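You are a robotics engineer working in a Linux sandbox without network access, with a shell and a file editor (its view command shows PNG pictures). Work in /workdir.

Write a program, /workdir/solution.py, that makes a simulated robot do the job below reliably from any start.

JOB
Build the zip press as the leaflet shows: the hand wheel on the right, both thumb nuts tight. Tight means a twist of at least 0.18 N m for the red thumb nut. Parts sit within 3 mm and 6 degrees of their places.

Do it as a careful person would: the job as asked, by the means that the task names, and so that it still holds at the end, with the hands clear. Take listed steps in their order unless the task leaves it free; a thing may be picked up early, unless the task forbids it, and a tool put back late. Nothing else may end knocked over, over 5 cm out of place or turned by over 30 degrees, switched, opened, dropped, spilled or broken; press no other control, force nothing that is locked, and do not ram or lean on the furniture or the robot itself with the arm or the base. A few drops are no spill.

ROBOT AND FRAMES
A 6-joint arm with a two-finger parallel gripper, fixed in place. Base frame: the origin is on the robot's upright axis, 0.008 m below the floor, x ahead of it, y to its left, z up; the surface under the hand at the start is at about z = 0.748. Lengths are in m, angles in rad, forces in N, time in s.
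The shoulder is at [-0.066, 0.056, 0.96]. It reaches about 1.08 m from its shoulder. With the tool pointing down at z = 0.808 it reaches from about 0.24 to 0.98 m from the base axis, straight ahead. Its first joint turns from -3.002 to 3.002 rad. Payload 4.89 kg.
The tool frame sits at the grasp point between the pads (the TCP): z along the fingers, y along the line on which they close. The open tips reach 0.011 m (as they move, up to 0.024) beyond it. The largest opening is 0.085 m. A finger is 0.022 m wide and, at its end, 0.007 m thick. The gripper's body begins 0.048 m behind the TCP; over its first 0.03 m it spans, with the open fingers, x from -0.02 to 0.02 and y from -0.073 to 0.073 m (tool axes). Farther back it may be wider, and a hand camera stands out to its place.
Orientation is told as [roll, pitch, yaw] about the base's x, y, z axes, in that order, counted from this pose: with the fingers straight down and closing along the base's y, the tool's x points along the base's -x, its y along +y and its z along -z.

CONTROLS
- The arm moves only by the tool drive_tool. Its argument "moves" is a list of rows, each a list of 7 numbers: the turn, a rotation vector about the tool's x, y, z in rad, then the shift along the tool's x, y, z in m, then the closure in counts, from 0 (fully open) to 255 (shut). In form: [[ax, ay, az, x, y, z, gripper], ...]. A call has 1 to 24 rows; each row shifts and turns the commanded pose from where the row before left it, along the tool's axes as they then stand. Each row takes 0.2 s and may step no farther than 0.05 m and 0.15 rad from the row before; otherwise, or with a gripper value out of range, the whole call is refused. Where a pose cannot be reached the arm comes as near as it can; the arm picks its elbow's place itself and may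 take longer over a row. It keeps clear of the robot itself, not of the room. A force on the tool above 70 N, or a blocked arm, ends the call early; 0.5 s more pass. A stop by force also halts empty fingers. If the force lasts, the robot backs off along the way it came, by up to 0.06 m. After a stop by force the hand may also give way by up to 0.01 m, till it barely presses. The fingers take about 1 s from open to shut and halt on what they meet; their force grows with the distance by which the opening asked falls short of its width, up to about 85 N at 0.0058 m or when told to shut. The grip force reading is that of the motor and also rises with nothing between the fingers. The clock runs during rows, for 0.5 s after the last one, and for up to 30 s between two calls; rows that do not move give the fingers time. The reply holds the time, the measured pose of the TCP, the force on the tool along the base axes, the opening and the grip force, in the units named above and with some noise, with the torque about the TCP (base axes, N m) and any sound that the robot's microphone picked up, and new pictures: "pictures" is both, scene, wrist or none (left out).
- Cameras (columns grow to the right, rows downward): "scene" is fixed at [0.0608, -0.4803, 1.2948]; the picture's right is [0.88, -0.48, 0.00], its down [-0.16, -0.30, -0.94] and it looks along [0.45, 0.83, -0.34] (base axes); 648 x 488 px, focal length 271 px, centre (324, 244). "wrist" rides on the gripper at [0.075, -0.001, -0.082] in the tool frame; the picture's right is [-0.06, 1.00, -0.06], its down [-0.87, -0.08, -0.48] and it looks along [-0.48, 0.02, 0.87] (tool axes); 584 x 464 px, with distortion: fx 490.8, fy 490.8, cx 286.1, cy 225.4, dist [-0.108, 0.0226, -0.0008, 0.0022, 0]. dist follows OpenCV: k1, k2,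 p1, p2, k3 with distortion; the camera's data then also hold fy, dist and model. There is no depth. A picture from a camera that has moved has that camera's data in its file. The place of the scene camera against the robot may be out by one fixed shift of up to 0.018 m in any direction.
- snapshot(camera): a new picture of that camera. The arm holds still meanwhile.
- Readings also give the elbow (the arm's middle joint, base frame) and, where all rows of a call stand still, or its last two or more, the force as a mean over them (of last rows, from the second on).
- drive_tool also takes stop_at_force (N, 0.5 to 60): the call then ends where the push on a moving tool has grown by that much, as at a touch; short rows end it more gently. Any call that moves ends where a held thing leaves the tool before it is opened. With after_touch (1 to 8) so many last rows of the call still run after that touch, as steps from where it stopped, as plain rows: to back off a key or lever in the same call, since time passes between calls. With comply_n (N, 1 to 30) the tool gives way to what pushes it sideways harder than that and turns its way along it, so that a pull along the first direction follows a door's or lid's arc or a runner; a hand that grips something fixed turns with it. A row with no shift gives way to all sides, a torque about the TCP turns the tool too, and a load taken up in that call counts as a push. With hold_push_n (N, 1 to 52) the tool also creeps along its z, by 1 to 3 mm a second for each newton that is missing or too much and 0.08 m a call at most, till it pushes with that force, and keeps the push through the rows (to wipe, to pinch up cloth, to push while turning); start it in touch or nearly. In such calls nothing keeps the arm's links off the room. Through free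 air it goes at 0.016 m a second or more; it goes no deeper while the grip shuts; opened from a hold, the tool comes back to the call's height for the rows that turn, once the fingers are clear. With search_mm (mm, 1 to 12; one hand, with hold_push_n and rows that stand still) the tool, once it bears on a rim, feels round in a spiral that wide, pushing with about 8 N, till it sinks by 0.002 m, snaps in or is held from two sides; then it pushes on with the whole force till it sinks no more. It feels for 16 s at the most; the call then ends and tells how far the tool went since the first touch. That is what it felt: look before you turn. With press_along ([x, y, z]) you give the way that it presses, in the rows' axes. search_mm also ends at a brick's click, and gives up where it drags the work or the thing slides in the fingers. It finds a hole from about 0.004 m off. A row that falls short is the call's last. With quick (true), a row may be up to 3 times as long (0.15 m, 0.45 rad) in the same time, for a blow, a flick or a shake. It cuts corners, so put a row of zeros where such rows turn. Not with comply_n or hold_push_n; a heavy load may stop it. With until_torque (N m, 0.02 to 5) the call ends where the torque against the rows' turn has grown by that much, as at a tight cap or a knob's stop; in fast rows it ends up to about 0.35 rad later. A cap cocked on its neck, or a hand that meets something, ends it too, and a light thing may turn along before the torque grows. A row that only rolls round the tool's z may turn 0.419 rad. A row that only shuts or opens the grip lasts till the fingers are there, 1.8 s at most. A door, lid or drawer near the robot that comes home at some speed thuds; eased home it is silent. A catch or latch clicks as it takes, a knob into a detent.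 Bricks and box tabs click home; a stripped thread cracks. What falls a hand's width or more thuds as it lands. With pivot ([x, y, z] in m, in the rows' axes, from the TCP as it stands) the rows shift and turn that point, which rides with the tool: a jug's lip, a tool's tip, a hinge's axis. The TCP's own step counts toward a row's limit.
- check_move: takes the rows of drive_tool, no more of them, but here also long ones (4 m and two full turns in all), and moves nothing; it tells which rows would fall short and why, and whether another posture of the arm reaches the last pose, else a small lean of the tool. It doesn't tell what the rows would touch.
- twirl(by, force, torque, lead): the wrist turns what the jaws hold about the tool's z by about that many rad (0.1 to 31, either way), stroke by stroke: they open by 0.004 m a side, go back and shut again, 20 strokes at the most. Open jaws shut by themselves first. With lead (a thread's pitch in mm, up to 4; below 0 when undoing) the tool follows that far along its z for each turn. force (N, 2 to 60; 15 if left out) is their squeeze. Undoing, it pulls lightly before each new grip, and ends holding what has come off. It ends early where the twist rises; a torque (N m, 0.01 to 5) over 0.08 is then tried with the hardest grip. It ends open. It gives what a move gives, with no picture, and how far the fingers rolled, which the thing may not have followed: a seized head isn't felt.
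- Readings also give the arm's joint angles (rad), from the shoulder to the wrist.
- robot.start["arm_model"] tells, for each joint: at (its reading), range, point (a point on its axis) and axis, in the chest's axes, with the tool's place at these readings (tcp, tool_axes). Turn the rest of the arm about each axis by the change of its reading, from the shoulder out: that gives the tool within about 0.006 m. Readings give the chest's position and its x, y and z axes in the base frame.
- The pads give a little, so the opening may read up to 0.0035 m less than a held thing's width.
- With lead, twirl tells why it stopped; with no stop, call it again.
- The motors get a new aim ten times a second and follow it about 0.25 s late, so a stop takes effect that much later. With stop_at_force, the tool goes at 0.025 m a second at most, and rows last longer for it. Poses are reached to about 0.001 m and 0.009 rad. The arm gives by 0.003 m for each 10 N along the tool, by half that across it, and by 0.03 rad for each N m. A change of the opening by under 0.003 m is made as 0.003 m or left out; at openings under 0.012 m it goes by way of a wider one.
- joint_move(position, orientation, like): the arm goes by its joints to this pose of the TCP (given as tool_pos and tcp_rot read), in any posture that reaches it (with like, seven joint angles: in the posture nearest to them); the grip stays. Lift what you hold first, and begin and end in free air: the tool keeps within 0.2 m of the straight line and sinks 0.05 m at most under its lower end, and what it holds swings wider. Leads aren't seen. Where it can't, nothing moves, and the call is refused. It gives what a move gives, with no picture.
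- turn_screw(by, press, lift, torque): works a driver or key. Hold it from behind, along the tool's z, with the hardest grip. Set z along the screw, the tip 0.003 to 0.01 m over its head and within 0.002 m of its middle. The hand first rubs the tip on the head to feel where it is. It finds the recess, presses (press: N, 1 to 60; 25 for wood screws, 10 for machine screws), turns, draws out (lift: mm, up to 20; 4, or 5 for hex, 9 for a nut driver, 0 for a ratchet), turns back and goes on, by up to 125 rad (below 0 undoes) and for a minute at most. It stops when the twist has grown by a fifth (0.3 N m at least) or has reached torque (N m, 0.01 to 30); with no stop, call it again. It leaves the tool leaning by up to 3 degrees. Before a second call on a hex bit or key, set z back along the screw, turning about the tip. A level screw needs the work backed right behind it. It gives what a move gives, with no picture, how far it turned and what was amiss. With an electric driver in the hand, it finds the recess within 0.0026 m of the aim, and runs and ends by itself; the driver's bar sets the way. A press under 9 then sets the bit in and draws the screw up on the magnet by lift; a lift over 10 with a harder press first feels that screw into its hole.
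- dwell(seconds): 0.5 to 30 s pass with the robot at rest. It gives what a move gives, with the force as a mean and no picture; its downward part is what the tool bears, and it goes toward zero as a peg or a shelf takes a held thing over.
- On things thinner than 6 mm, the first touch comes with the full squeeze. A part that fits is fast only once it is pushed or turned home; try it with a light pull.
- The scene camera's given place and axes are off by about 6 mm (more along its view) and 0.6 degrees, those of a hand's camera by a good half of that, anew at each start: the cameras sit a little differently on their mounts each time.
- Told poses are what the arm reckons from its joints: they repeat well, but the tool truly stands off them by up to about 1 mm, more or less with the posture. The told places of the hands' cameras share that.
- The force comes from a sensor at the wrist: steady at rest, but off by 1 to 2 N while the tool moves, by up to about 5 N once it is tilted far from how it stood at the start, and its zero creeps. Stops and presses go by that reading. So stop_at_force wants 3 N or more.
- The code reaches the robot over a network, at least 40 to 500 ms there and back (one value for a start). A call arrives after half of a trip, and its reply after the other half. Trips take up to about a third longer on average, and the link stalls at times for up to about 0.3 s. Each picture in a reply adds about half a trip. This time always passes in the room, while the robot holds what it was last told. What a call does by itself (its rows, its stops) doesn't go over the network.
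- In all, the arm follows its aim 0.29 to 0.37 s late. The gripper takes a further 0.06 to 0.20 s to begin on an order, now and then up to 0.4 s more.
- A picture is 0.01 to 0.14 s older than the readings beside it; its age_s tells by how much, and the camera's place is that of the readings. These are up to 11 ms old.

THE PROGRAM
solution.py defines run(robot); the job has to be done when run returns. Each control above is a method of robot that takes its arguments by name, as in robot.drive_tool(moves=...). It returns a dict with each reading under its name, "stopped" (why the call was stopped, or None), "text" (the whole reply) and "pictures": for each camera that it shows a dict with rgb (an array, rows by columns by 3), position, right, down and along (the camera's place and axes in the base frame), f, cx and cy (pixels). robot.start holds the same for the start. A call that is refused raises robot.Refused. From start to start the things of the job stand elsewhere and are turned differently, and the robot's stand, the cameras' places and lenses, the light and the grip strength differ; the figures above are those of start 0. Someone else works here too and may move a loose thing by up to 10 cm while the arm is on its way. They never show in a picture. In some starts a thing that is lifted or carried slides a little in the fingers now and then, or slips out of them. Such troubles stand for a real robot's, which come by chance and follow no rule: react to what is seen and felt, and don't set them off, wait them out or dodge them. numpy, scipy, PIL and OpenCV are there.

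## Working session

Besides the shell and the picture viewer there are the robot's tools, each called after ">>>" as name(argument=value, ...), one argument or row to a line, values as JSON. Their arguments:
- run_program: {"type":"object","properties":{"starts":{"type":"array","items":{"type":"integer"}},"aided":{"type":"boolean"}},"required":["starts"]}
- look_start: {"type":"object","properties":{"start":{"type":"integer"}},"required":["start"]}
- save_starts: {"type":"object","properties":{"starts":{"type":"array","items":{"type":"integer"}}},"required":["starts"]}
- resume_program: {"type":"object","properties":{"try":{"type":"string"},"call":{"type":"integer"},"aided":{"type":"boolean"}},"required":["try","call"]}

Start 0 reads:
t: 0.0
tool_pos: [0.1798, 0.5952, 1.0548]
tcp_rot: [0.0, 0.0, 0.0]
contact_force: [0.0, 0.0, 0.0]
ft_torque: [0.0, 0.0, 0.0]
gripper_width: 0.0853
gripper_force: 0.2
joint angles: [1.15, 0.255, 0.0, 1.506, 1.761, 1.571, 1.15]
elbow: [0.0981, 0.1009, 1.371]
chest position: [-0.0001, 0.0001, 0.96]
chest axes: [[1.0, -0.0002, 0.0], [0.0002, 1.0, 0.0], [0.0, 0.0, 1.0]]
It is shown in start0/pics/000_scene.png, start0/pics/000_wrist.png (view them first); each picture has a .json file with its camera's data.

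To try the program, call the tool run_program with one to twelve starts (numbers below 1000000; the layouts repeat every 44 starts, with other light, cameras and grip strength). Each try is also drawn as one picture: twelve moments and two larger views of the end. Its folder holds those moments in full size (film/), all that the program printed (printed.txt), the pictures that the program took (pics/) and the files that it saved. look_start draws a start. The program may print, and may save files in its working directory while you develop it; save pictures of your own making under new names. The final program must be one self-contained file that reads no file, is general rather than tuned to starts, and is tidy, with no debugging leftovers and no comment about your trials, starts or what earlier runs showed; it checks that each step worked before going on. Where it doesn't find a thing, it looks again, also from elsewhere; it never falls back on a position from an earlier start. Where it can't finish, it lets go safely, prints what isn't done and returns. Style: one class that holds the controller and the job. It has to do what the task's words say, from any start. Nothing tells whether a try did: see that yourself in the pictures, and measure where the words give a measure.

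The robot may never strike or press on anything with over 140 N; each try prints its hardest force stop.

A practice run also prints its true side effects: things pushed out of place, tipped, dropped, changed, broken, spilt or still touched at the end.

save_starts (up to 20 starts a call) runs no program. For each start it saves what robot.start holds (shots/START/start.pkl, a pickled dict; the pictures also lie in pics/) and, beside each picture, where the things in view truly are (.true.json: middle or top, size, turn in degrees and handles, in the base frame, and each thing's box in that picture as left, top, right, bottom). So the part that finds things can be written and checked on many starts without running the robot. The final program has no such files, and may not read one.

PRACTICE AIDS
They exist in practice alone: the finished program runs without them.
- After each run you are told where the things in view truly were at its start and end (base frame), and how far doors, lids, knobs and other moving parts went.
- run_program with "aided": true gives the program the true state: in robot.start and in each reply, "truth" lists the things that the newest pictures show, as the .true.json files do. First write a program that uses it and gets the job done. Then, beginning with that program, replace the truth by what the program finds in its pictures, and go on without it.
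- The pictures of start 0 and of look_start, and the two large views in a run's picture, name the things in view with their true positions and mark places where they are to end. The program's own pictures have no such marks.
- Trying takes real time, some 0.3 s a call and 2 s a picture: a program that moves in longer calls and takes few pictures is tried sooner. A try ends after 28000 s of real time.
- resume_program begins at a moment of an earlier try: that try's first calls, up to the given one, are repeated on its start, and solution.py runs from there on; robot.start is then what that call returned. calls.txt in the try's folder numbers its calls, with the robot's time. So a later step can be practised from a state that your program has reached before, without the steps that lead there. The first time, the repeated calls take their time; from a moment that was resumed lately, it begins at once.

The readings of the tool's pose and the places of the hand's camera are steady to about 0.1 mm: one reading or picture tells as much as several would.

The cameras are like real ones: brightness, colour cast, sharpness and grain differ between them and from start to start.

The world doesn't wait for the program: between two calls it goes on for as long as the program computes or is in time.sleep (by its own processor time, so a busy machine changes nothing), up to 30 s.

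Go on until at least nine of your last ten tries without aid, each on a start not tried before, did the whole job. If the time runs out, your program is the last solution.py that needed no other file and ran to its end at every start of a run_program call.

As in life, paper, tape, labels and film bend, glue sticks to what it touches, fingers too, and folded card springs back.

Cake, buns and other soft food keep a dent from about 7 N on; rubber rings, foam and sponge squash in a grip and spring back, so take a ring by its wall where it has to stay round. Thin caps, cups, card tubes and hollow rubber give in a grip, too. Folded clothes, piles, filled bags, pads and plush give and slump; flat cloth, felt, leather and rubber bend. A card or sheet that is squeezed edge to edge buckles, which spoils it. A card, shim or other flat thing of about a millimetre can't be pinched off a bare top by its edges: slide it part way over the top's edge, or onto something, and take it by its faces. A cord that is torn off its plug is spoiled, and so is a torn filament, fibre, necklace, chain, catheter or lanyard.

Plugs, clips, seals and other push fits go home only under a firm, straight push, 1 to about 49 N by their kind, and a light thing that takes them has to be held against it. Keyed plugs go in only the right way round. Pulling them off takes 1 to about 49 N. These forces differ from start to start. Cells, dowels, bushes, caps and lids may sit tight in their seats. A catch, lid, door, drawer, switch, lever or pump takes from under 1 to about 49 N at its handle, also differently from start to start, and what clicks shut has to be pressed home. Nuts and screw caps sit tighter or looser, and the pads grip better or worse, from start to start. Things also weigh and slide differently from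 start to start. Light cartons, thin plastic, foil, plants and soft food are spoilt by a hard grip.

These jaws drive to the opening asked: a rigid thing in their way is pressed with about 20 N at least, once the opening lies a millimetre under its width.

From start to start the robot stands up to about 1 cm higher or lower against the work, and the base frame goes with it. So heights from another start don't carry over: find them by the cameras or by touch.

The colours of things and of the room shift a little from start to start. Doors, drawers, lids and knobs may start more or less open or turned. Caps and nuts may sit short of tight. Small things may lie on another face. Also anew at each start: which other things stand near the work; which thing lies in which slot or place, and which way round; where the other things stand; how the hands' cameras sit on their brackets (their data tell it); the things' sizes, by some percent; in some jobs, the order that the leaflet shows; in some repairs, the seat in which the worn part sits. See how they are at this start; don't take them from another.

```bash
cd /workdir && ls -laR . | head -50 && cat start0/pics/*.json
```

```text
.:
total 16
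drwxr-xr-x  4 agent agent 4096 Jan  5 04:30 .
drwxr-xr-x 22 root  root  4096 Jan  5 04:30 ..
drwxr-xr-x  2 agent agent 4096 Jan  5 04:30 pics
drwxr-xr-x  3 agent agent 4096 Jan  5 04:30 start0

./pics:
total 8
drwxr-xr-x 2 agent agent 4096 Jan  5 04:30 .
drwxr-xr-x 4 agent agent 4096 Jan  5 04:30 ..

./start0:
total 12
drwxr-xr-x 3 agent agent 4096 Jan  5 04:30 .
drwxr-xr-x 4 agent agent 4096 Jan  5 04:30 ..
drwxr-xr-x 2 agent agent 4096 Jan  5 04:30 pics

./start0/pics:
total 768
drwxr-xr-x 2 agent agent   4096 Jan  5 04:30 .
drwxr-xr-x 3 agent agent   4096 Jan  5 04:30 ..
-rw-r--r-- 1 agent agent    199 Jan  1  1970 000_scene.json
-rw-r--r-- 1 agent agent 382169 Jan  1  1970 000_scene.png
-rw-r--r-- 1 agent agent    272 Jan  1  1970 000_wrist.json
-rw-r--r-- 1 agent agent 382860 Jan  1  1970 000_wrist.png
{"position": [0.0608, -0.4803, 1.2948], "right": [0.8782, -0.4783, 0.0], "down": [-0.1611, -0.2957, -0.9416], "along": [0.4504, 0.8269, -0.3367], "f": 271.4, "cx": 324.0, "cy": 244.0, "age_s": 0.023}{"position": [0.105, 0.5937, 1.1368], "right": [0.0553, 0.9969, 0.0575], "down": [0.8745, -0.0761, 0.479], "along": [0.4818, 0.0238, -0.876], "f": 490.8, "cx": 286.1, "cy": 225.4, "fy": 490.8, "dist": [-0.108, 0.0226, -0.0008, 0.0022, 0], "model": "radial", "age_s": 0.02}
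```

View /workdir/start0/pics/000_scene.png

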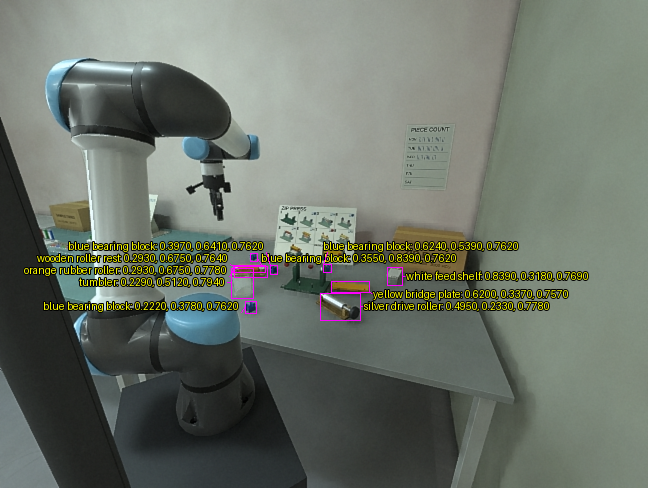

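View /workdir/start0/pics/000_wrist.png

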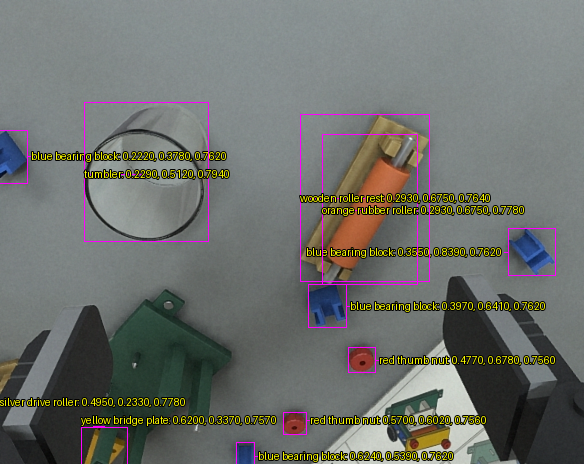

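>>> save_starts(
  starts=[0,1,2,3,4,5,6,7,8,9,10,11,12,13,14,15,16,17,18,19],
)

```text
shots/0: start.pkl, pics/000_scene.true.json, pics/000_wrist.true.json
shots/1: start.pkl, pics/000_scene.true.json, pics/000_wrist.true.json
shots/2: start.pkl, pics/000_scene.true.json, pics/000_wrist.true.json
shots/3: start.pkl, pics/000_scene.true.json, pics/000_wrist.true.json
shots/4: start.pkl, pics/000_scene.true.json, pics/000_wrist.true.json
shots/5: start.pkl, pics/000_scene.true.json, pics/000_wrist.true.json
shots/6: start.pkl, pics/000_scene.true.json, pics/000_wrist.true.json
shots/7: start.pkl, pics/000_scene.true.json, pics/000_wrist.true.json
shots/8: start.pkl, pics/000_scene.true.json, pics/000_wrist.true.json
shots/9: start.pkl, pics/000_scene.true.json, pics/000_wrist.true.json
shots/10: start.pkl, pics/000_scene.true.json, pics/000_wrist.true.json
shots/11: start.pkl, pics/000_scene.true.json, pics/000_wrist.true.json
shots/12: start.pkl, pics/000_scene.true.json, pics/000_wrist.true.json
shots/13: start.pkl, pics/000_scene.true.json, pics/000_wrist.true.json
shots/14: start.pkl, pics/000_scene.true.json, pics/000_wrist.true.json
shots/15: start.pkl, pics/000_scene.true.json, pics/000_wrist.true.json
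shots/16: start.pkl, pics/000_scene.true.json, pics/000_wrist.true.json
shots/17: start.pkl, pics/000_scene.true.json, pics/000_wrist.true.json
shots/18: start.pkl, pics/000_scene.true.json, pics/000_wrist.true.json
shots/19: start.pkl, pics/000_scene.true.json, pics/000_wrist.true.json
```

```bash
cd /workdir && ls -R shots | head -30; cat shots/0/pics/*.true.json; nproc; free -g; python3 -c "import cv2, scipy, numpy, sys; print(cv2.__version__, scipy.__version__, numpy.__version__, sys.version)"; pip list 2>/dev/null
```

```text
shots:
0
1
10
11
12
13
14
15
16
17
18
19
2
3
4
5
6
7
8
9

shots/0:
pics
start.pkl

shots/0/pics:
000_scene.json
000_scene.png
000_scene.true.json
{"time_s": 0.0, "things": [{"name": "blue bearing block", "centre": [0.355, 0.839, 0.762], "size": [0.021, 0.029, 0.03], "yaw": 129.0, "tilt": 0, "foot_top_z": [0.748, 0.777], "box": [250, 253, 257, 261]}, {"name": "blue bearing block", "centre": [0.624, 0.539, 0.762], "size": [0.021, 0.029, 0.03], "yaw": -95.0, "tilt": 0, "foot_top_z": [0.748, 0.777], "box": [323, 264, 331, 272]}, {"name": "blue bearing block", "centre": [0.397, 0.641, 0.762], "size": [0.021, 0.029, 0.03], "yaw": -166.0, "tilt": 0, "foot_top_z": [0.748, 0.777], "box": [270, 265, 277, 274]}, {"name": "blue bearing block", "centre": [0.222, 0.378, 0.762], "size": [0.021, 0.029, 0.03], "yaw": 112.0, "tilt": 0, "foot_top_z": [0.748, 0.777], "box": [245, 301, 256, 313]}, {"name": "silver drive roller", "centre": [0.495, 0.233, 0.778], "size": [0.174, 0.044, 0.044], "yaw": -76.0, "tilt": 11, "foot_top_z": [0.753, 0.804], "box": [320, 293, 360, 320]}, {"name": "orange rubber roller", "centre": [0.293, 0.675, 0.778], "size": [0.147, 0.029, 0.029], "yaw": -28.0, "tilt": 11, "foot_top_z": [0.761, 0.795], "box": [233, 265, 265, 272]}, {"name":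 "yellow bridge plate", "centre": [0.62, 0.337, 0.757], "size": [0.148, 0.049, 0.019], "yaw": -39.0, "tilt": 0, "foot_top_z": [0.748, 0.767], "box": [331, 281, 369, 292]}, {"name": "white feed shelf", "centre": [0.839, 0.318, 0.769], "size": [0.089, 0.049, 0.043], "yaw": 36.0, "tilt": 0, "foot_top_z": [0.748, 0.79], "box": [387, 267, 402, 285]}, {"name": "red thumb nut", "centre": [0.57, 0.602, 0.756], "size": [0.026, 0.026, 0.016], "yaw": 171.0, "tilt": 0, "foot_top_z": [0.748, 0.763]}, {"name": "red thumb nut", "centre": [0.477, 0.678, 0.756], "size": [0.026, 0.026, 0.016], "yaw": 2.0, "tilt": 0, "foot_top_z": [0.748, 0.763]}, {"name": "tumbler", "centre": [0.229, 0.512, 0.794], "size": [0.08, 0.078, 0.092], "yaw": -22.0, "tilt": 0, "foot_top_z": [0.748, 0.84], "box": [231, 268, 253, 298]}, {"name": "wooden roller rest", "centre": [0.293, 0.675, 0.764], "size": [0.148, 0.049, 0.034], "yaw": -28.0, "tilt": 0, "foot_top_z": [0.748, 0.781], "box": [234, 266, 267, 277]}]}{"time_s": 0.0, "things": [{"name": "blue bearing block", "centre": [0.355, 0.839, 0.762], "size": [0.021, 0.029, 0.03], "yaw": 129.0, "tilt": 0, "foot_top_z": [0.748, 0.777], "box": [508, 228, 555, 275]}, {"name": "blue bearing block", "centre": [0.624, 0.539, 0.762], "size": [0.021, 0.029, 0.03], "yaw": -95.0, "tilt": 0, "foot_top_z": [0.748, 0.777], "box": [236, 442, 254, 476]}, {"name": "blue bearing block", "centre": [0.397, 0.641, 0.762], "size": [0.021, 0.029, 0.03], "yaw": -166.0, "tilt": 0, "foot_top_z": [0.748, 0.777], "box": [308, 284, 346, 327]}, {"name": "blue bearing block", "centre": [0.222, 0.378, 0.762], "size": [0.021, 0.029, 0.03], "yaw": 112.0, "tilt": 0, "foot_top_z": [0.748, 0.777], "box": [-24, 130, 27, 183]}, {"name": "silver drive roller", "centre": [0.495, 0.233, 0.778], "size": [0.174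, 0.044, 0.044], "yaw": -76.0, "tilt": 11, "foot_top_z": [0.753, 0.804], "box": [-21, 387, -1, 420]}, {"name": "orange rubber roller", "centre": [0.293, 0.675, 0.778], "size": [0.147, 0.029, 0.029], "yaw": -28.0, "tilt": 11, "foot_top_z": [0.761, 0.795], "box": [322, 134, 417, 284]}, {"name": "yellow bridge plate", "centre": [0.62, 0.337, 0.757], "size": [0.148, 0.049, 0.019], "yaw": -39.0, "tilt": 0, "foot_top_z": [0.748, 0.767], "box": [81, 427, 127, 473]}, {"name": "white feed shelf", "centre": [0.839, 0.318, 0.769], "size": [0.089, 0.049, 0.043], "yaw": 36.0, "tilt": 0, "foot_top_z": [0.748, 0.79]}, {"name": "red thumb nut", "centre": [0.57, 0.602, 0.756], "size": [0.026, 0.026, 0.016], "yaw": 171.0, "tilt": 0, "foot_top_z": [0.748, 0.763], "box": [283, 412, 306, 434]}, {"name": "red thumb nut", "centre": [0.477, 0.678, 0.756], "size": [0.026, 0.026, 0.016], "yaw": 2.0, "tilt": 0, "foot_top_z": [0.748, 0.763], "box": [348, 347, 375, 372]}, {"name": "tumbler", "centre": [0.229, 0.512, 0.794], "size": [0.08, 0.078, 0.092], "yaw": -22.0, "tilt": 0, "foot_top_z": [0.748, 0.84], "box": [84, 102, 208, 241]}, {"name": "wooden roller rest", "centre": [0.293, 0.675, 0.764], "size": [0.148, 0.049, 0.034], "yaw": -28.0, "tilt": 0, "foot_top_z": [0.748, 0.781], "box": [300, 114, 429, 281]}]}2
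               total        used        free      shared  buff/cache   available
Mem:               3           0           3           0           0           3
Swap:              0           0           0
4.12.0 1.16.1 2.3.5 3.13.15 (main, Aug  5 2026, 12:25:43) [GCC 15.3.0]
```

>>> save_starts(
  starts=[20,21,22,23,24,25,26,27,28,29,30,31,32,33,34,35,36,37,38,39],
)

```text
shots/20: start.pkl, pics/000_scene.true.json, pics/000_wrist.true.json
shots/21: start.pkl, pics/000_scene.true.json, pics/000_wrist.true.json
shots/22: start.pkl, pics/000_scene.true.json, pics/000_wrist.true.json
shots/23: start.pkl, pics/000_scene.true.json, pics/000_wrist.true.json
shots/24: start.pkl, pics/000_scene.true.json, pics/000_wrist.true.json
shots/25: start.pkl, pics/000_scene.true.json, pics/000_wrist.true.json
shots/26: start.pkl, pics/000_scene.true.json, pics/000_wrist.true.json
shots/27: start.pkl, pics/000_scene.true.json, pics/000_wrist.true.json
shots/28: start.pkl, pics/000_scene.true.json, pics/000_wrist.true.json
shots/29: start.pkl, pics/000_scene.true.json, pics/000_wrist.true.json
shots/30: start.pkl, pics/000_scene.true.json, pics/000_wrist.true.json
shots/31: start.pkl, pics/000_scene.true.json, pics/000_wrist.true.json
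shots/32: start.pkl, pics/000_scene.true.json, pics/000_wrist.true.json
shots/33: start.pkl, pics/000_scene.true.json, pics/000_wrist.true.json
shots/34: start.pkl, pics/000_scene.true.json, pics/000_wrist.true.json
shots/35: start.pkl, pics/000_scene.true.json, pics/000_wrist.true.json
shots/36: start.pkl, pics/000_scene.true.json, pics/000_wrist.true.json
shots/37: start.pkl, pics/000_scene.true.json, pics/000_wrist.true.json
shots/38: start.pkl, pics/000_scene.true.json, pics/000_wrist.true.json
shots/39: start.pkl, pics/000_scene.true.json, pics/000_wrist.true.json
```

>>> save_starts(
  starts=[40,41,42,43,44,45],
)

```text
shots/40: start.pkl, pics/000_scene.true.json, pics/000_wrist.true.json
shots/41: start.pkl, pics/000_scene.true.json, pics/000_wrist.true.json
shots/42: start.pkl, pics/000_scene.true.json, pics/000_wrist.true.json
shots/43: start.pkl, pics/000_scene.true.json, pics/000_wrist.true.json
shots/44: start.pkl, pics/000_scene.true.json, pics/000_wrist.true.json
shots/45: start.pkl, pics/000_scene.true.json, pics/000_wrist.true.json
```

```bash
cd /workdir && python3 -c "
import pickle
d=pickle.load(open('shots/0/start.pkl','rb'))
for k,v in d.items():
    if k=='pictures':
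        for c,p in v.items(): print(c,{a:(b if a!='rgb' else b.shape) for a,b in p.items()})
    else: print(k,repr(v))
"
python3 -c "
import pickle,json
for s in range(46):
    d=pickle.load(open(f'shots/{s}/start.pkl','rb'))
    print(s,d['tool_pos'],d['tcp_rot'],d['pictures']['scene']['position'],d['pictures']['scene']['along'],d['pictures']['scene']['f'],d['pictures']['wrist']['f'])
"
```

```text
stopped None
text 't: 0.0\ntool_pos: [0.1798, 0.5952, 1.0548]\ntcp_rot: [0.0, 0.0, 0.0]\ncontact_force: [0.0, 0.0, 0.0]\nft_torque: [0.0, 0.0, 0.0]\ngripper_width: 0.0853\ngripper_force: 0.2\njoint angles: [1.15, 0.255, 0.0, 1.506, 1.761, 1.571, 1.15]\nelbow: [0.0981, 0.1009, 1.371]\nchest position: [-0.0001, 0.0001, 0.96]\nchest axes: [[1.0, -0.0002, 0.0], [0.0002, 1.0, 0.0], [0.0, 0.0, 1.0]]'
t 0.0
tool_pos [0.1798, 0.5952, 1.0548]
tcp_rot [0.0, 0.0, 0.0]
contact_force [0.0, 0.0, 0.0]
ft_torque [0.0, 0.0, 0.0]
gripper_width 0.0853
gripper_force 0.2
joint angles [1.15, 0.255, 0.0, 1.506, 1.761, 1.571, 1.15]
elbow [0.0981, 0.1009, 1.371]
chest position [-0.0001, 0.0001, 0.96]
chest axes [[1.0, -0.0002, 0.0], [0.0002, 1.0, 0.0], [0.0, 0.0, 1.0]]
scene {'position': array([ 0.0608, -0.4803,  1.2948]), 'right': array([ 0.8782, -0.4783,  0.    ]), 'down': array([-0.1611, -0.2957, -0.9416]), 'along': array([ 0.4504,  0.8269, -0.3367]), 'f': 271.4, 'cx': 324.0, 'cy': 244.0, 'age_s': 0.023, 'rgb': (488, 648, 3)}
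wrist {'position': array([0.105 , 0.5937, 1.1368]), 'right': array([0.0553, 0.9969, 0.0575]), 'down': array([ 0.8745, -0.0761,  0.479 ]), 'along': array([ 0.4818,  0.0238, -0.876 ]), 'f': 490.8, 'cx': 286.1, 'cy': 225.4, 'fy': 490.8, 'dist': array([-0.108 ,  0.0226, -0.0008,  0.0022,  0.    ]), 'model': 'radial', 'age_s': 0.02, 'rgb': (464, 584, 3)}
arm_model {'at': [1.15, 0.25569, 0.0, 1.5057, 1.76104, 1.57097, 1.15035], 'range': [[-2.96706, 2.96706], [-1.65806, 1.95477], [0.0, 0.0], [0.03491, 2.86234], [-1.15192, 4.76475], [-2.96706, 2.96706], [-3.05433, 3.05433]], 'point': [[0.06, 0.0, 0.0], [-0.066, 0.0564, 0.0], [-0.066, 0.0564, 0.0], [0.0975, 0.1009, 0.4112], [0.2547, 0.4523, 0.337], [0.1388, 0.5042, 0.337], [0.1797, 0.5954, 0.2369]], 'axis': [[0.0, 0.0, 1.0], [-0.9128, 0.4085, 0.0], [0.0, 0.0, 0.0], [-0.9128, 0.4085, 0.0], [0.9128, -0.4085, 0.0], [-0.4085, -0.9128, 0.0002], [0.0001, -0.0003, -1.0]], 'slides': [False, False, False, False, False, False, False], 'tcp': [0.1797, 0.5954, 0.0949], 'tool_axes': [[-1.0, 0.0003, -0.0001], [0.0003, 1.0, -0.0003], [0.0001, -0.0003, -1.0]]}
0 [0.1798, 0.5952, 1.0548] [0.0, 0.0, 0.0] [ 0.0608 -0.4803  1.2948] [ 0.4504  0.8269 -0.3367] 271.4 490.8
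1 [0.324, 0.4816, 1.0875] [0.0, -0.004, 0.002] [ 0.0646 -0.6315  1.2818] [ 0.6134  0.7748 -0.1529] 306.5 443.4
2 [0.5788, 0.1926, 1.0764] [0.0, 0.0, 0.0] [ 0.0619 -0.4801  1.4542] [ 0.4956  0.8358 -0.2362] 308.1 487.8
3 [0.1851, 0.5207, 1.086] [0.0, 0.0, 0.0] [ 0.4033 -0.4786  1.437 ] [ 0.141   0.8951 -0.4229] 276.8 429.7
4 [0.5547, -0.0838, 1.1043] [0.0, 0.0, 0.0] [0.2358 0.6451 1.4461] [ 0.6624 -0.2076 -0.7198] 263.4 435.6
5 [0.3309, -0.3511, 1.1301] [0.0, 0.0, 0.0] [ 0.4034 -0.4895  1.4394] [ 0.1418  0.4411 -0.8862] 324.8 415.9
6 [0.1587, 0.4347, 1.0471] [0.002, -0.002, -0.002] [0.2268 0.6395 1.4285] [ 0.2865 -0.4372 -0.8525] 262.8 475.8
7 [0.2677, 0.538, 1.0842] [0.0, 0.0, 0.0] [0.4076 0.6465 1.4427] [ 0.316  -0.15   -0.9368] 255.9 491.1
8 [0.5488, 0.0964, 1.0606] [0.0, 0.002, 0.0] [0.0635 0.4959 1.4289] [ 0.5643 -0.1679 -0.8083] 266.0 441.2
9 [0.543, 0.2049, 1.0792] [0.0, -0.002, 0.0] [0.2376 0.6495 1.4454] [ 0.7366 -0.0212 -0.676 ] 273.1 402.2
10 [0.2011, 0.405, 1.0499] [0.0, 0.0, 0.0] [0.4039 0.6448 1.4369] [ 0.1658 -0.2187 -0.9616] 272.5 495.2
11 [0.5837, -0.0586, 1.1099] [0.0, 0.0, 0.0] [0.2324 0.6385 1.2816] [ 0.5195 -0.4832 -0.7048] 224.8 456.5
12 [0.3984, 0.4673, 1.0787] [0.0, -0.003, 0.0] [0.0628 0.6457 1.2832] [ 0.5342 -0.1804 -0.8259] 217.2 421.0
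13 [0.6451, 0.025, 1.0843] [0.0, 0.0, 0.0] [0.2272 0.6397 1.444 ] [ 0.3042 -0.4335 -0.8483] 217.2 479.7
14 [0.1579, 0.4952, 1.1196] [0.0, 0.0, 0.0] [0.0598 0.6442 1.4287] [ 0.4092 -0.2395 -0.8804] 260.1 496.2
15 [0.4156, 0.3644, 1.0498] [0.002, 0.0, -0.002] [0.0615 0.5005 1.2778] [ 0.4833  0.0181 -0.8753] 217.2 438.7
16 [0.4392, -0.0604, 1.0628] [0.0, 0.0, 0.0] [0.233  0.6411 1.2777] [ 0.5452 -0.3715 -0.7515] 238.4 431.1
17 [0.5027, 0.1843, 1.0897] [0.0, 0.0, 0.0] [0.0663 0.6402 1.2835] [ 0.6815 -0.4108 -0.6057] 265.9 481.1
18 [0.4656, 0.3827, 1.0368] [0.0, 0.0, 0.0] [ 0.0478 -0.6329  1.4399] [-0.0938  0.7181 -0.6896] 243.9 426.8
19 [0.3222, 0.4721, 1.0634] [0.0, 0.0, 0.002] [ 0.2313 -0.4864  1.4493] [ 0.4742  0.572  -0.6693] 278.7 396.9
20 [0.5156, -0.1678, 1.042] [0.0, 0.0, 0.0] [0.3992 0.6338 1.2857] [-0.0301 -0.6781 -0.7344] 243.7 466.4
21 [0.4623, 0.3988, 1.0337] [0.0, 0.0, -0.002] [ 0.0541 -0.6307  1.4483] [ 0.1703  0.8123 -0.5579] 334.6 393.7
22 [0.3466, 0.4696, 1.0571] [-0.003, -0.003, 0.003] [0.3977 0.6415 1.279 ] [-0.0943 -0.3576 -0.9291] 254.9 407.4
23 [0.2792, 0.481, 1.0558] [0.002, 0.0, 0.0] [0.4001 0.6401 1.2764] [ 0.0051 -0.4152 -0.9097] 217.2 462.4
24 [0.5425, 0.128, 1.0521] [0.0, 0.0, 0.0] [0.4048 0.4945 1.4384] [ 0.2003 -0.2284 -0.9528] 266.9 481.6
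25 [0.6127, -0.0277, 1.0283] [0.0, -0.002, 0.0] [0.0672 0.5029 1.4304] [ 0.7202  0.1207 -0.6832] 258.8 465.2
26 [0.3227, 0.441, 1.0256] [0.0, 0.002, 0.0] [0.3993 0.6399 1.2736] [-0.0294 -0.4239 -0.9052] 218.6 463.1
27 [0.4108, 0.3357, 1.1296] [0.0, 0.0, -0.002] [0.2355 0.4988 1.2805] [ 0.6486 -0.0532 -0.7593] 239.8 427.0
28 [0.436, 0.2125, 1.0451] [0.0, 0.0, 0.0] [0.2329 0.6453 1.4311] [ 0.5397 -0.1969 -0.8185] 323.9 395.3
29 [0.2066, 0.4494, 1.0542] [0.0, 0.002, 0.0] [0.2318 0.6391 1.4293] [ 0.4917 -0.4603 -0.7392] 309.1 406.4
30 [0.427, 0.1799, 1.0439] [0.002, 0.0, 0.0] [0.2211 0.6425 1.4277] [ 0.0463 -0.3157 -0.9477] 217.2 508.4
31 [0.1804, 0.6012, 1.0518] [0.0, 0.0, 0.004] [ 0.235  -0.4827  1.2916] [ 0.6291  0.723  -0.2856] 251.2 474.8
32 [0.4067, 0.2723, 1.0723] [-0.002, -0.001, 0.005] [0.0644 0.6416 1.2699] [ 0.6019 -0.3551 -0.7152] 244.2 442.4
33 [0.2842, 0.4687, 1.0556] [0.0, 0.0, 0.0] [0.3965 0.6387 1.2842] [-0.1454 -0.4705 -0.8703] 277.7 460.1
34 [0.558, 0.0533, 1.063] [0.0, 0.0, 0.0] [0.0672 0.6431 1.4334] [ 0.7202 -0.2873 -0.6315] 245.1 406.3
35 [0.5865, 0.0089, 1.022] [0.0, 0.0, 0.0] [0.0641 0.6442 1.4302] [ 0.5913 -0.2435 -0.7688] 281.7 428.9
36 [0.3429, 0.3757, 1.1283] [0.0, 0.0, 0.0] [0.0657 0.6403 1.2819] [ 0.66   -0.4072 -0.6314] 288.0 444.7
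37 [0.4926, 0.4028, 1.1049] [0.002, 0.0, -0.002] [0.0652 0.6478 1.4373] [ 0.6366 -0.0915 -0.7657] 306.8 450.5
38 [0.5536, 0.1738, 1.063] [0.0, 0.0, 0.0] [0.2336 0.5023 1.4434] [ 0.5665  0.096  -0.8185] 276.8 431.2
39 [0.5737, 0.2046, 1.0875] [0.0, -0.002, 0.0] [0.0657 0.4985 1.4431] [ 0.6585 -0.0633 -0.7499] 320.9 396.2
40 [0.5178, 0.2757, 1.0397] [0.0, 0.0, 0.0] [0.2328 0.6475 1.4416] [ 0.5372 -0.102  -0.8373] 302.8 468.2
41 [0.3158, 0.5438, 1.1073] [0.0, -0.002, 0.0] [0.0667 0.5037 1.2818] [ 0.6976  0.1547 -0.6996] 304.4 477.9
42 [0.4792, 0.4328, 1.0617] [0.0, 0.0, 0.0] [ 0.0622 -0.4826  1.2909] [ 0.5143  0.7325 -0.4459] 266.3 429.7
43 [0.2705, 0.5047, 1.124] [0.0, 0.0, 0.0] [0.2305 0.6407 1.2823] [ 0.4393 -0.3899 -0.8093] 279.8 443.5
44 [0.4349, 0.2051, 1.0638] [0.0, 0.0, 0.002] [0.398  0.6415 1.4406] [-0.0816 -0.3561 -0.9309] 251.6 452.5
45 [0.1423, 0.4119, 1.0187] [0.0, 0.0, 0.0] [ 0.0667 -0.6337  1.4405] [ 0.6984  0.685  -0.2073] 291.5 471.0
```

```bash
cd /workdir && mkdir -p dev && cat > dev/mont.py <<'E'
import pickle,sys,numpy as np,cv2
def mont(ims,cols,out,scale=1):
    h=max(i.shape[0] for i in ims);w=max(i.shape[1] for i in ims)
    rows=(len(ims)+cols-1)//cols
    M=np.zeros((rows*h,cols*w,3),np.uint8)
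    for k,i in enumerate(ims):
        M[k//cols*h:k//cols*h+i.shape[0],k%cols*w:k%cols*w+i.shape[1]]=i
    if scale!=1: M=cv2.resize(M,None,fx=scale,fy=scale,interpolation=cv2.INTER_AREA if scale<1 else cv2.INTER_CUBIC)
    cv2.imwrite(out,M[:,:,::-1])
if __name__=='__main__':
    for c in ('scene','wrist'):
      for b in range(0,45,9):
        ims=[]
        for s in range(b,b+9):
            i=pickle.load(open(f'shots/{s}/start.pkl','rb'))['pictures'][c]['rgb'].copy()
            cv2.putText(i,str(s),(5,25),0,0.8,(255,255,0),2); ims.append(i)
        mont(ims,3,f'dev/m_{c}_{b}.png')
E
python3 dev/mont.py
```

```text
(no output)
```

View /workdir/dev/m_scene_9.png

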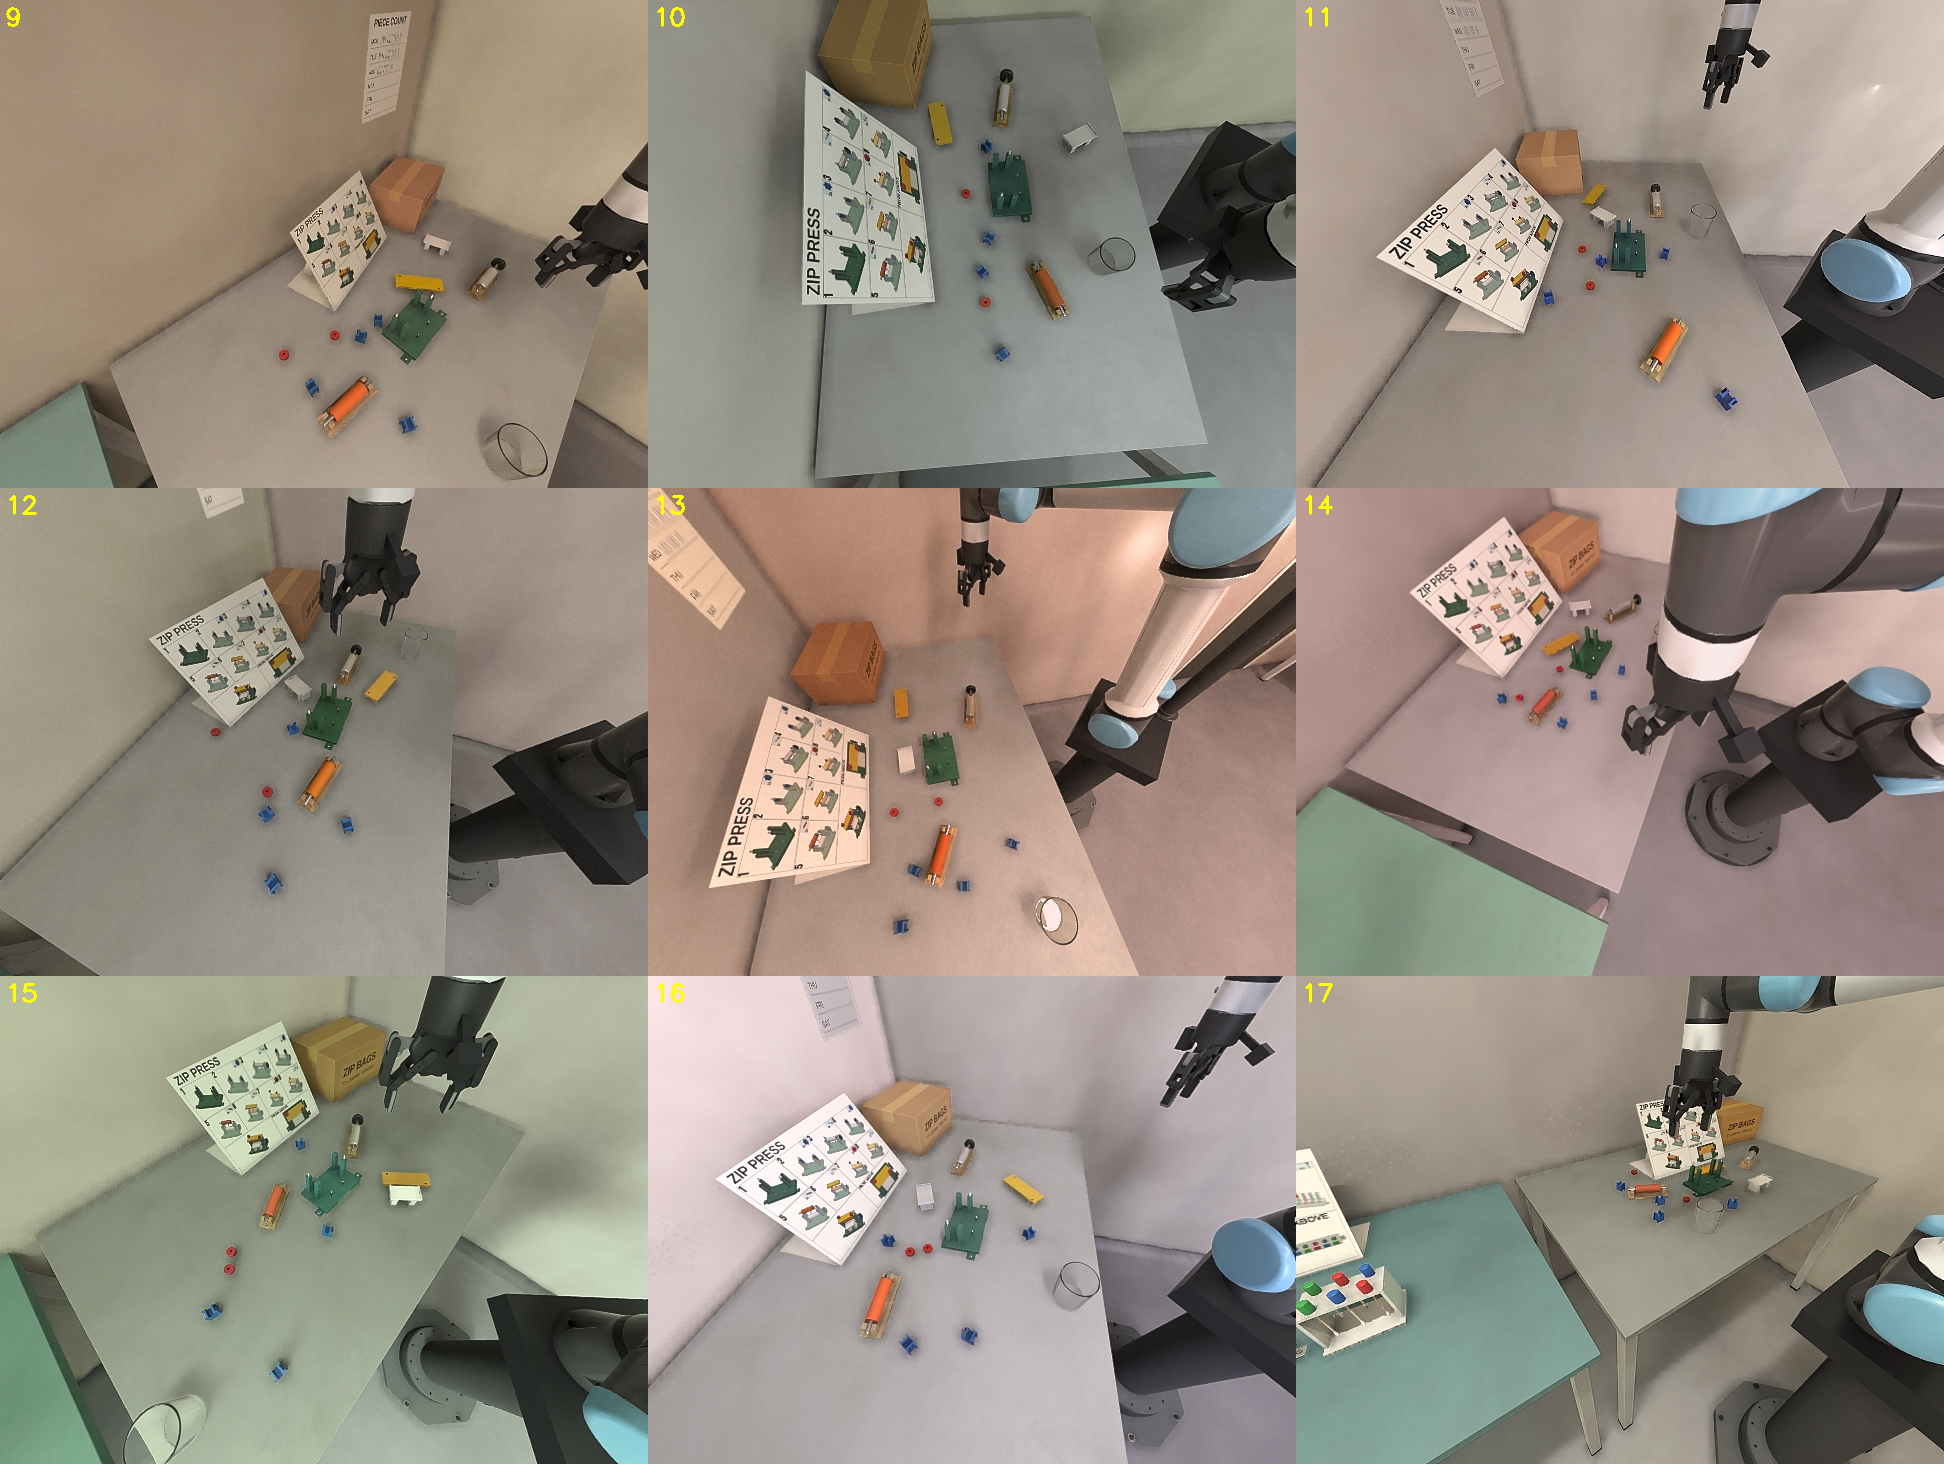

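View /workdir/dev/m_wrist_9.png

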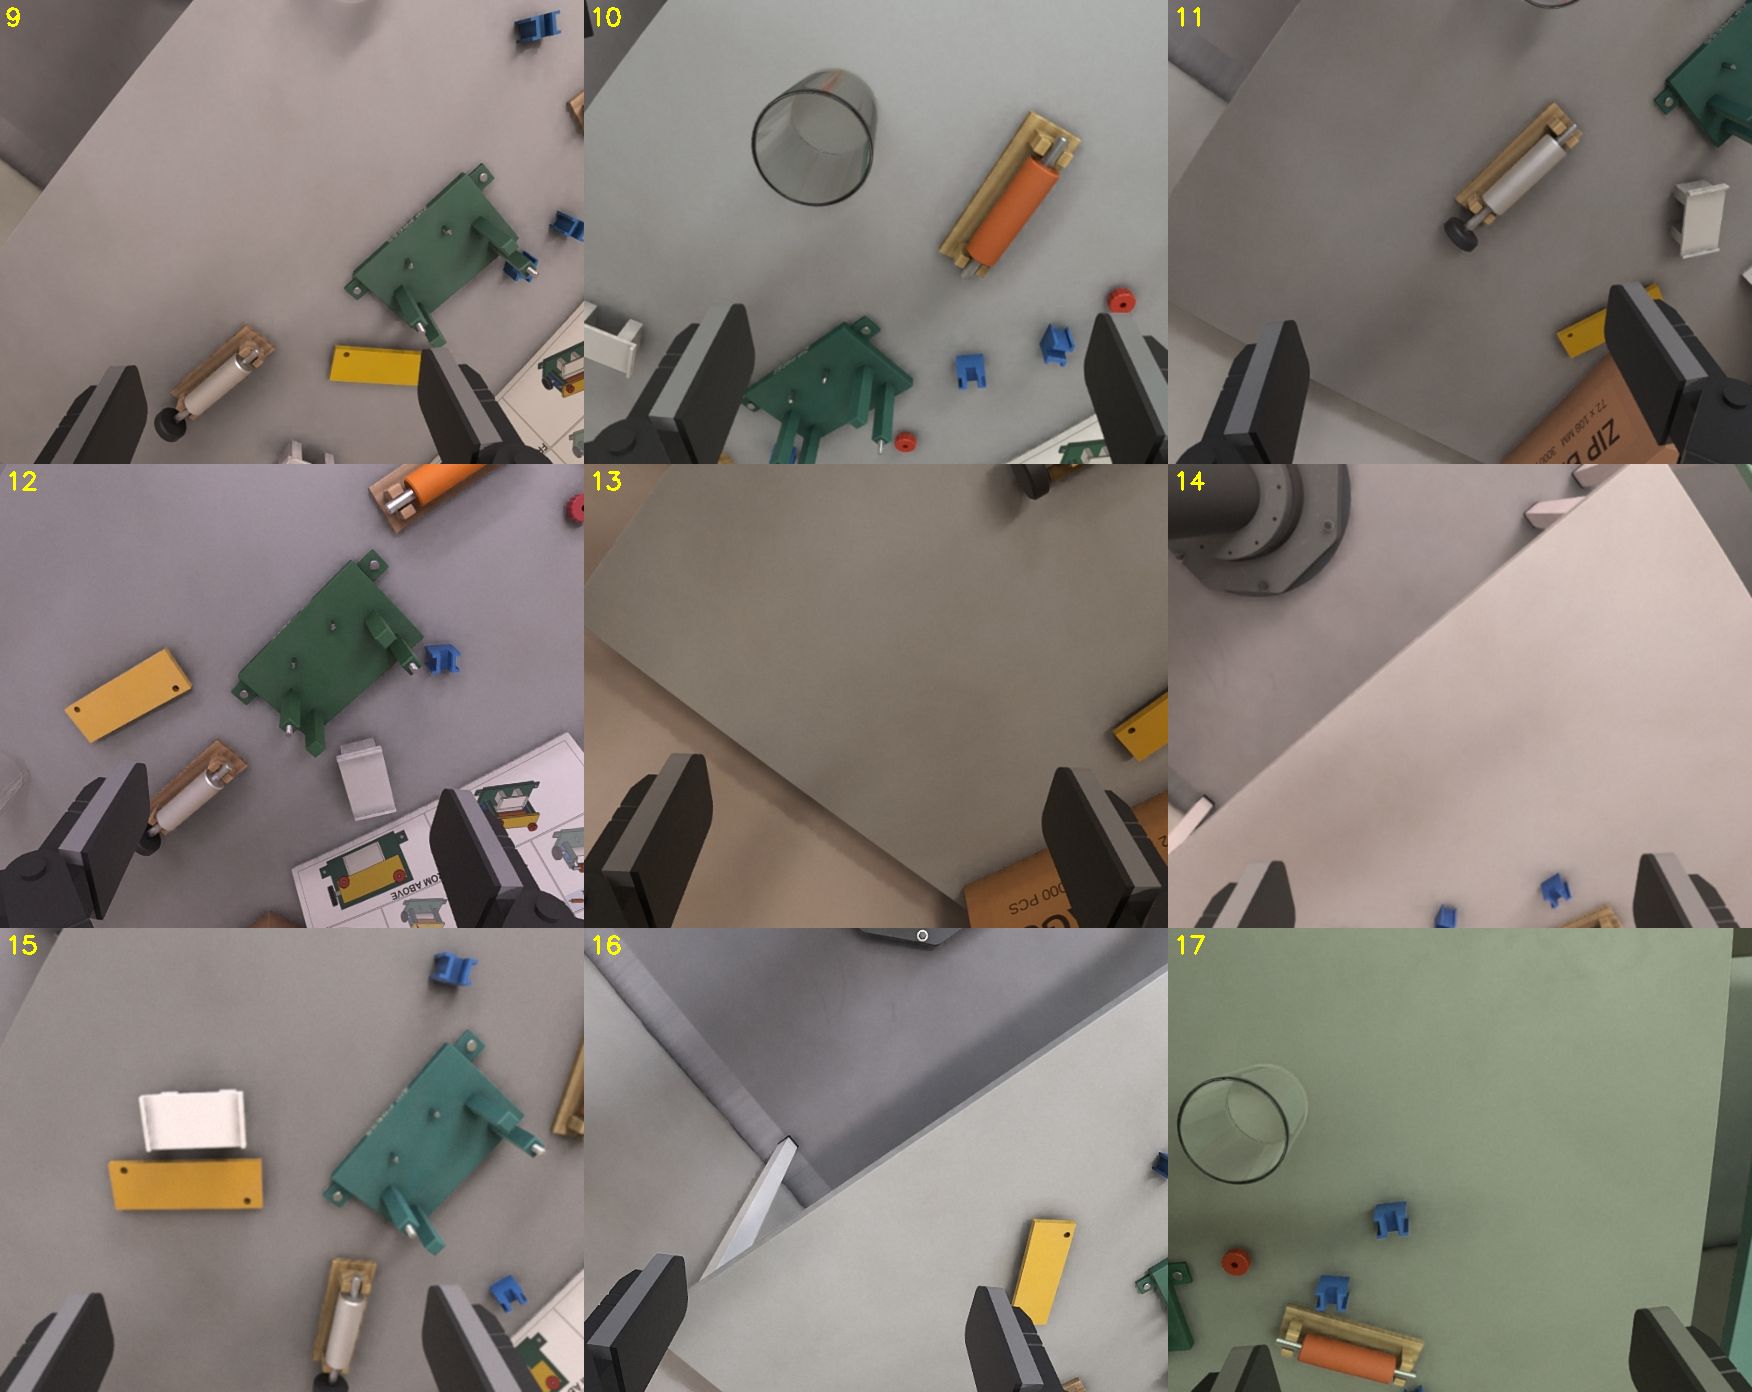

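```bash
cd /workdir && cat > dev/lay.py <<'E'
import json,glob,numpy as np,collections
def things(s):
    T={}
    for f in sorted(glob.glob(f'shots/{s}/pics/*.true.json')):
        for t in json.load(open(f))['things']:
            T[(t['name'],tuple(t.get('centre',t.get('top',[]))))]=t
    return list(T.values())
if __name__=='__main__':
    D=collections.defaultdict(list)
    for s in range(46):
        for t in things(s): D[t['name']].append((s,t))
    for n,l in D.items():
        c=np.array([t['centre'] for s,t in l]); sz=np.array([t['size'] for s,t in l])
        print(n,len(l),'c',c.min(0),c.max(0),'r',np.hypot(c[:,0],c[:,1]).min().round(3),np.hypot(c[:,0],c[:,1]).max().round(3),'size',sz.min(0),sz.max(0),'tilt',sorted(set(t['tilt'] for s,t in l)),set(k for s,t in l for k in t))
        print('    yaw',[int(t['yaw']) for s,t in l][:46])
    for s in (0,1,2,3,44,45):
        print(s,[(t['name'][:6],t['size']) for t in things(s)])
E
python3 dev/lay.py
```

```text
blue bearing block 184 c [ 0.005 -0.246  0.745] [0.902 0.933 0.765] r 0.376 1.038 size [0.019 0.027 0.028] [0.021 0.029 0.03 ] tilt [0] {'tilt', 'foot_top_z', 'centre', 'name', 'size', 'box', 'yaw'}
    yaw [129, -95, -166, 112, 72, 160, 51, 95, 45, 4, 116, 117, 66, 121, -71, -13, 44, -100, 158, -33, -87, 79, 112, -150, -173, 6, -155, 116, -151, 155, -40, -176, -141, 101, -155, 56, 13, -99, -22, -56, 173, 9, 165, 78, 99, 23]
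silver drive roller 46 c [ 0.492 -0.504  0.76 ] [0.936 0.427 0.781] r 0.547 0.954 size [0.163 0.041 0.041] [0.177 0.044 0.044] tilt [11, 12] {'tilt', 'foot_top_z', 'centre', 'name', 'size', 'box', 'yaw'}
    yaw [-76, -54, -35, -48, -74, -52, -38, -12, -17, -48, -60, -48, -41, -56, -83, -8, -51, -66, -39, -53, -50, -3, -55, -31, -41, -43, -21, -30, -36, -35, -61, -53, -25, -51, -71, -39, -13, -18, -57, -52, -73, -44, -63, -68, -76, -54]
orange rubber roller 46 c [0.223 0.071 0.76 ] [0.772 0.741 0.781] r 0.538 0.93 size [0.137 0.027 0.027] [0.149 0.03  0.03 ] tilt [11, 12] {'tilt', 'foot_top_z', 'centre', 'name', 'size', 'box', 'yaw'}
    yaw [-28, -79, -18, -57, -79, -107, -87, -64, -69, -52, -28, -80, -50, -69, -60, -10, -40, -115, -64, 0, -43, -29, -27, -27, -74, -72, -34, -15, -22, -40, -73, -79, -77, -29, -57, -34, -49, -34, -71, -44, -45, -29, -66, -20, -28, -79]
yellow bridge plate 46 c [ 0.498 -0.267  0.74 ] [0.905 0.573 0.76 ] r 0.534 0.971 size [0.139 0.046 0.018] [0.151 0.05  0.02 ] tilt [0, 1, 2] {'tilt', 'foot_top_z', 'centre', 'name', 'size', 'box', 'yaw'}
    yaw [-39, -36, -93, -73, -50, 106, 160, 126, -35, 80, -41, 117, 124, -42, -83, 89, -177, -91, 164, -66, 109, -39, 136, -21, -11, -14, 31, -164, -123, 65, 146, 161, -175, -60, 11, -10, -120, -35, -138, -121, -40, 165, -176, 109, -39, -36]
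white feed shelf 46 c [ 0.432 -0.536  0.751] [0.967 0.675 0.771] r 0.473 0.998 size [0.083 0.046 0.04 ] [0.091 0.05  0.043] tilt [0] {'tilt', 'foot_top_z', 'centre', 'name', 'size', 'box', 'yaw'}
    yaw [36, 78, 17, 46, 157, 68, 82, 44, -24, 58, -114, 6, 22, 140, -111, 90, -22, -87, -114, 121, -142, 114, -158, -37, 3, 56, 135, -143, 113, 144, -78, -40, 178, -63, 160, -15, -19, 137, -132, 131, 103, -100, -58, -6, 36, 78]
red thumb nut 87 c [ 0.203 -0.016  0.738] [0.84  0.951 0.758] r 0.514 1.047 size [0.024 0.024 0.015] [0.026 0.026 0.016] tilt [0] {'tilt', 'foot_top_z', 'centre', 'name', 'size', 'box', 'yaw'}
    yaw [171, 2, -174, -16, 96, 72, -157, -3, 110, 2, -125, 88, 28, -75, 8, -61, -20, -45, 97, 80, -105, -56, -122, -128, -69, 100, 80, 120, 99, -132, 30, 8, -5, -61, -111, -43, -177, 33, 11, -33, 4, -67, 51, 67, -14, 0]
tumbler 23 c [ 0.19  -0.04   0.777] [0.771 0.758 0.796] r 0.406 0.884 size [0.08  0.078 0.092] [0.08  0.078 0.092] tilt [0] {'tilt', 'foot_top_z', 'centre', 'name', 'size', 'box', 'yaw'}
    yaw [-22, -89, 94, 37, -121, -75, -59, 113, 102, -128, -2, 141, -53, -81, 39, -43, 72, 37, 36, -66, -73, 113, -89]
wooden roller rest 41 c [ 0.223 -0.312  0.747] [0.798 0.724 0.767] r 0.549 0.832 size [0.139 0.046 0.031] [0.151 0.05  0.034] tilt [0] {'tilt', 'foot_top_z', 'centre', 'name', 'size', 'box', 'yaw'}
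    yaw [-28, -79, -35, -52, -87, -64, -17, -48, -28, -48, -50, -41, -56, -8, -10, -115, -64, 0, -29, -27, -27, -41, -43, -34, -36, -61, -79, -25, -29, -71, -39, -34, -18, -57, -52, -73, -29, -66, -20, -76, -79]
leaflet 2 c [0.538 0.673 0.864] [0.719 0.72  0.866] r 0.899 0.985 size [0.388 0.178 0.245] [0.392 0.18  0.248] tilt [0] {'tilt', 'foot_top_z', 'centre', 'name', 'size', 'box', 'yaw'}
    yaw [-40, -50]
0 [('blue b', [0.021, 0.029, 0.03]), ('blue b', [0.021, 0.029, 0.03]), ('blue b', [0.021, 0.029, 0.03]), ('blue b', [0.021, 0.029, 0.03]), ('silver', [0.174, 0.044, 0.044]), ('orange', [0.147, 0.029, 0.029]), ('yellow', [0.148, 0.049, 0.019]), ('white ', [0.089, 0.049, 0.043]), ('red th', [0.026, 0.026, 0.016]), ('red th', [0.026, 0.026, 0.016]), ('tumble', [0.08, 0.078, 0.092]), ('wooden', [0.148, 0.049, 0.034])]
1 [('blue b', [0.02, 0.028, 0.029]), ('blue b', [0.02, 0.028, 0.029]), ('blue b', [0.02, 0.028, 0.029]), ('blue b', [0.02, 0.028, 0.029]), ('silver', [0.169, 0.042, 0.042]), ('orange', [0.142, 0.028, 0.028]), ('yellow', [0.144, 0.048, 0.019]), ('white ', [0.087, 0.048, 0.041]), ('red th', [0.025, 0.025, 0.015]), ('tumble', [0.08, 0.078, 0.092]), ('wooden', [0.144, 0.048, 0.033])]
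2 [('blue b', [0.02, 0.028, 0.029]), ('blue b', [0.02, 0.028, 0.029]), ('blue b', [0.02, 0.028, 0.029]), ('blue b', [0.02, 0.028, 0.029]), ('silver', [0.17, 0.042, 0.042]), ('orange', [0.143, 0.028, 0.028]), ('yellow', [0.145, 0.048, 0.019]), ('white ', [0.087, 0.048, 0.041]), ('red th', [0.025, 0.025, 0.015]), ('red th', [0.025, 0.025, 0.015]), ('wooden', [0.145, 0.048, 0.033])]
3 [('blue b', [0.019, 0.027, 0.028]), ('blue b', [0.019, 0.027, 0.028]), ('blue b', [0.019, 0.027, 0.028]), ('blue b', [0.019, 0.027, 0.028]), ('silver', [0.165, 0.041, 0.041]), ('orange', [0.139, 0.028, 0.028]), ('yellow', [0.141, 0.047, 0.018]), ('white ', [0.084, 0.047, 0.04]), ('red th', [0.024, 0.024, 0.015]), ('red th', [0.024, 0.024, 0.015]), ('tumble', [0.08, 0.078, 0.092])]
44 [('blue b', [0.021, 0.029, 0.03]), ('blue b', [0.021, 0.029, 0.03]), ('blue b', [0.021, 0.029, 0.03]), ('blue b', [0.021, 0.029, 0.03]), ('silver', [0.174, 0.044, 0.044]), ('orange', [0.147, 0.029, 0.029]), ('yellow', [0.148, 0.049, 0.019]), ('white ', [0.089, 0.049, 0.043]), ('red th', [0.026, 0.026, 0.016]), ('red th', [0.026, 0.026, 0.016]), ('wooden', [0.148, 0.049, 0.034])]
45 [('blue b', [0.02, 0.028, 0.029]), ('blue b', [0.02, 0.028, 0.029]), ('blue b', [0.02, 0.028, 0.029]), ('blue b', [0.02, 0.028, 0.029]), ('silver', [0.169, 0.042, 0.042]), ('orange', [0.142, 0.028, 0.028]), ('yellow', [0.144, 0.048, 0.019]), ('white ', [0.087, 0.048, 0.041]), ('tumble', [0.08, 0.078, 0.092]), ('wooden', [0.144, 0.048, 0.033])]
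```

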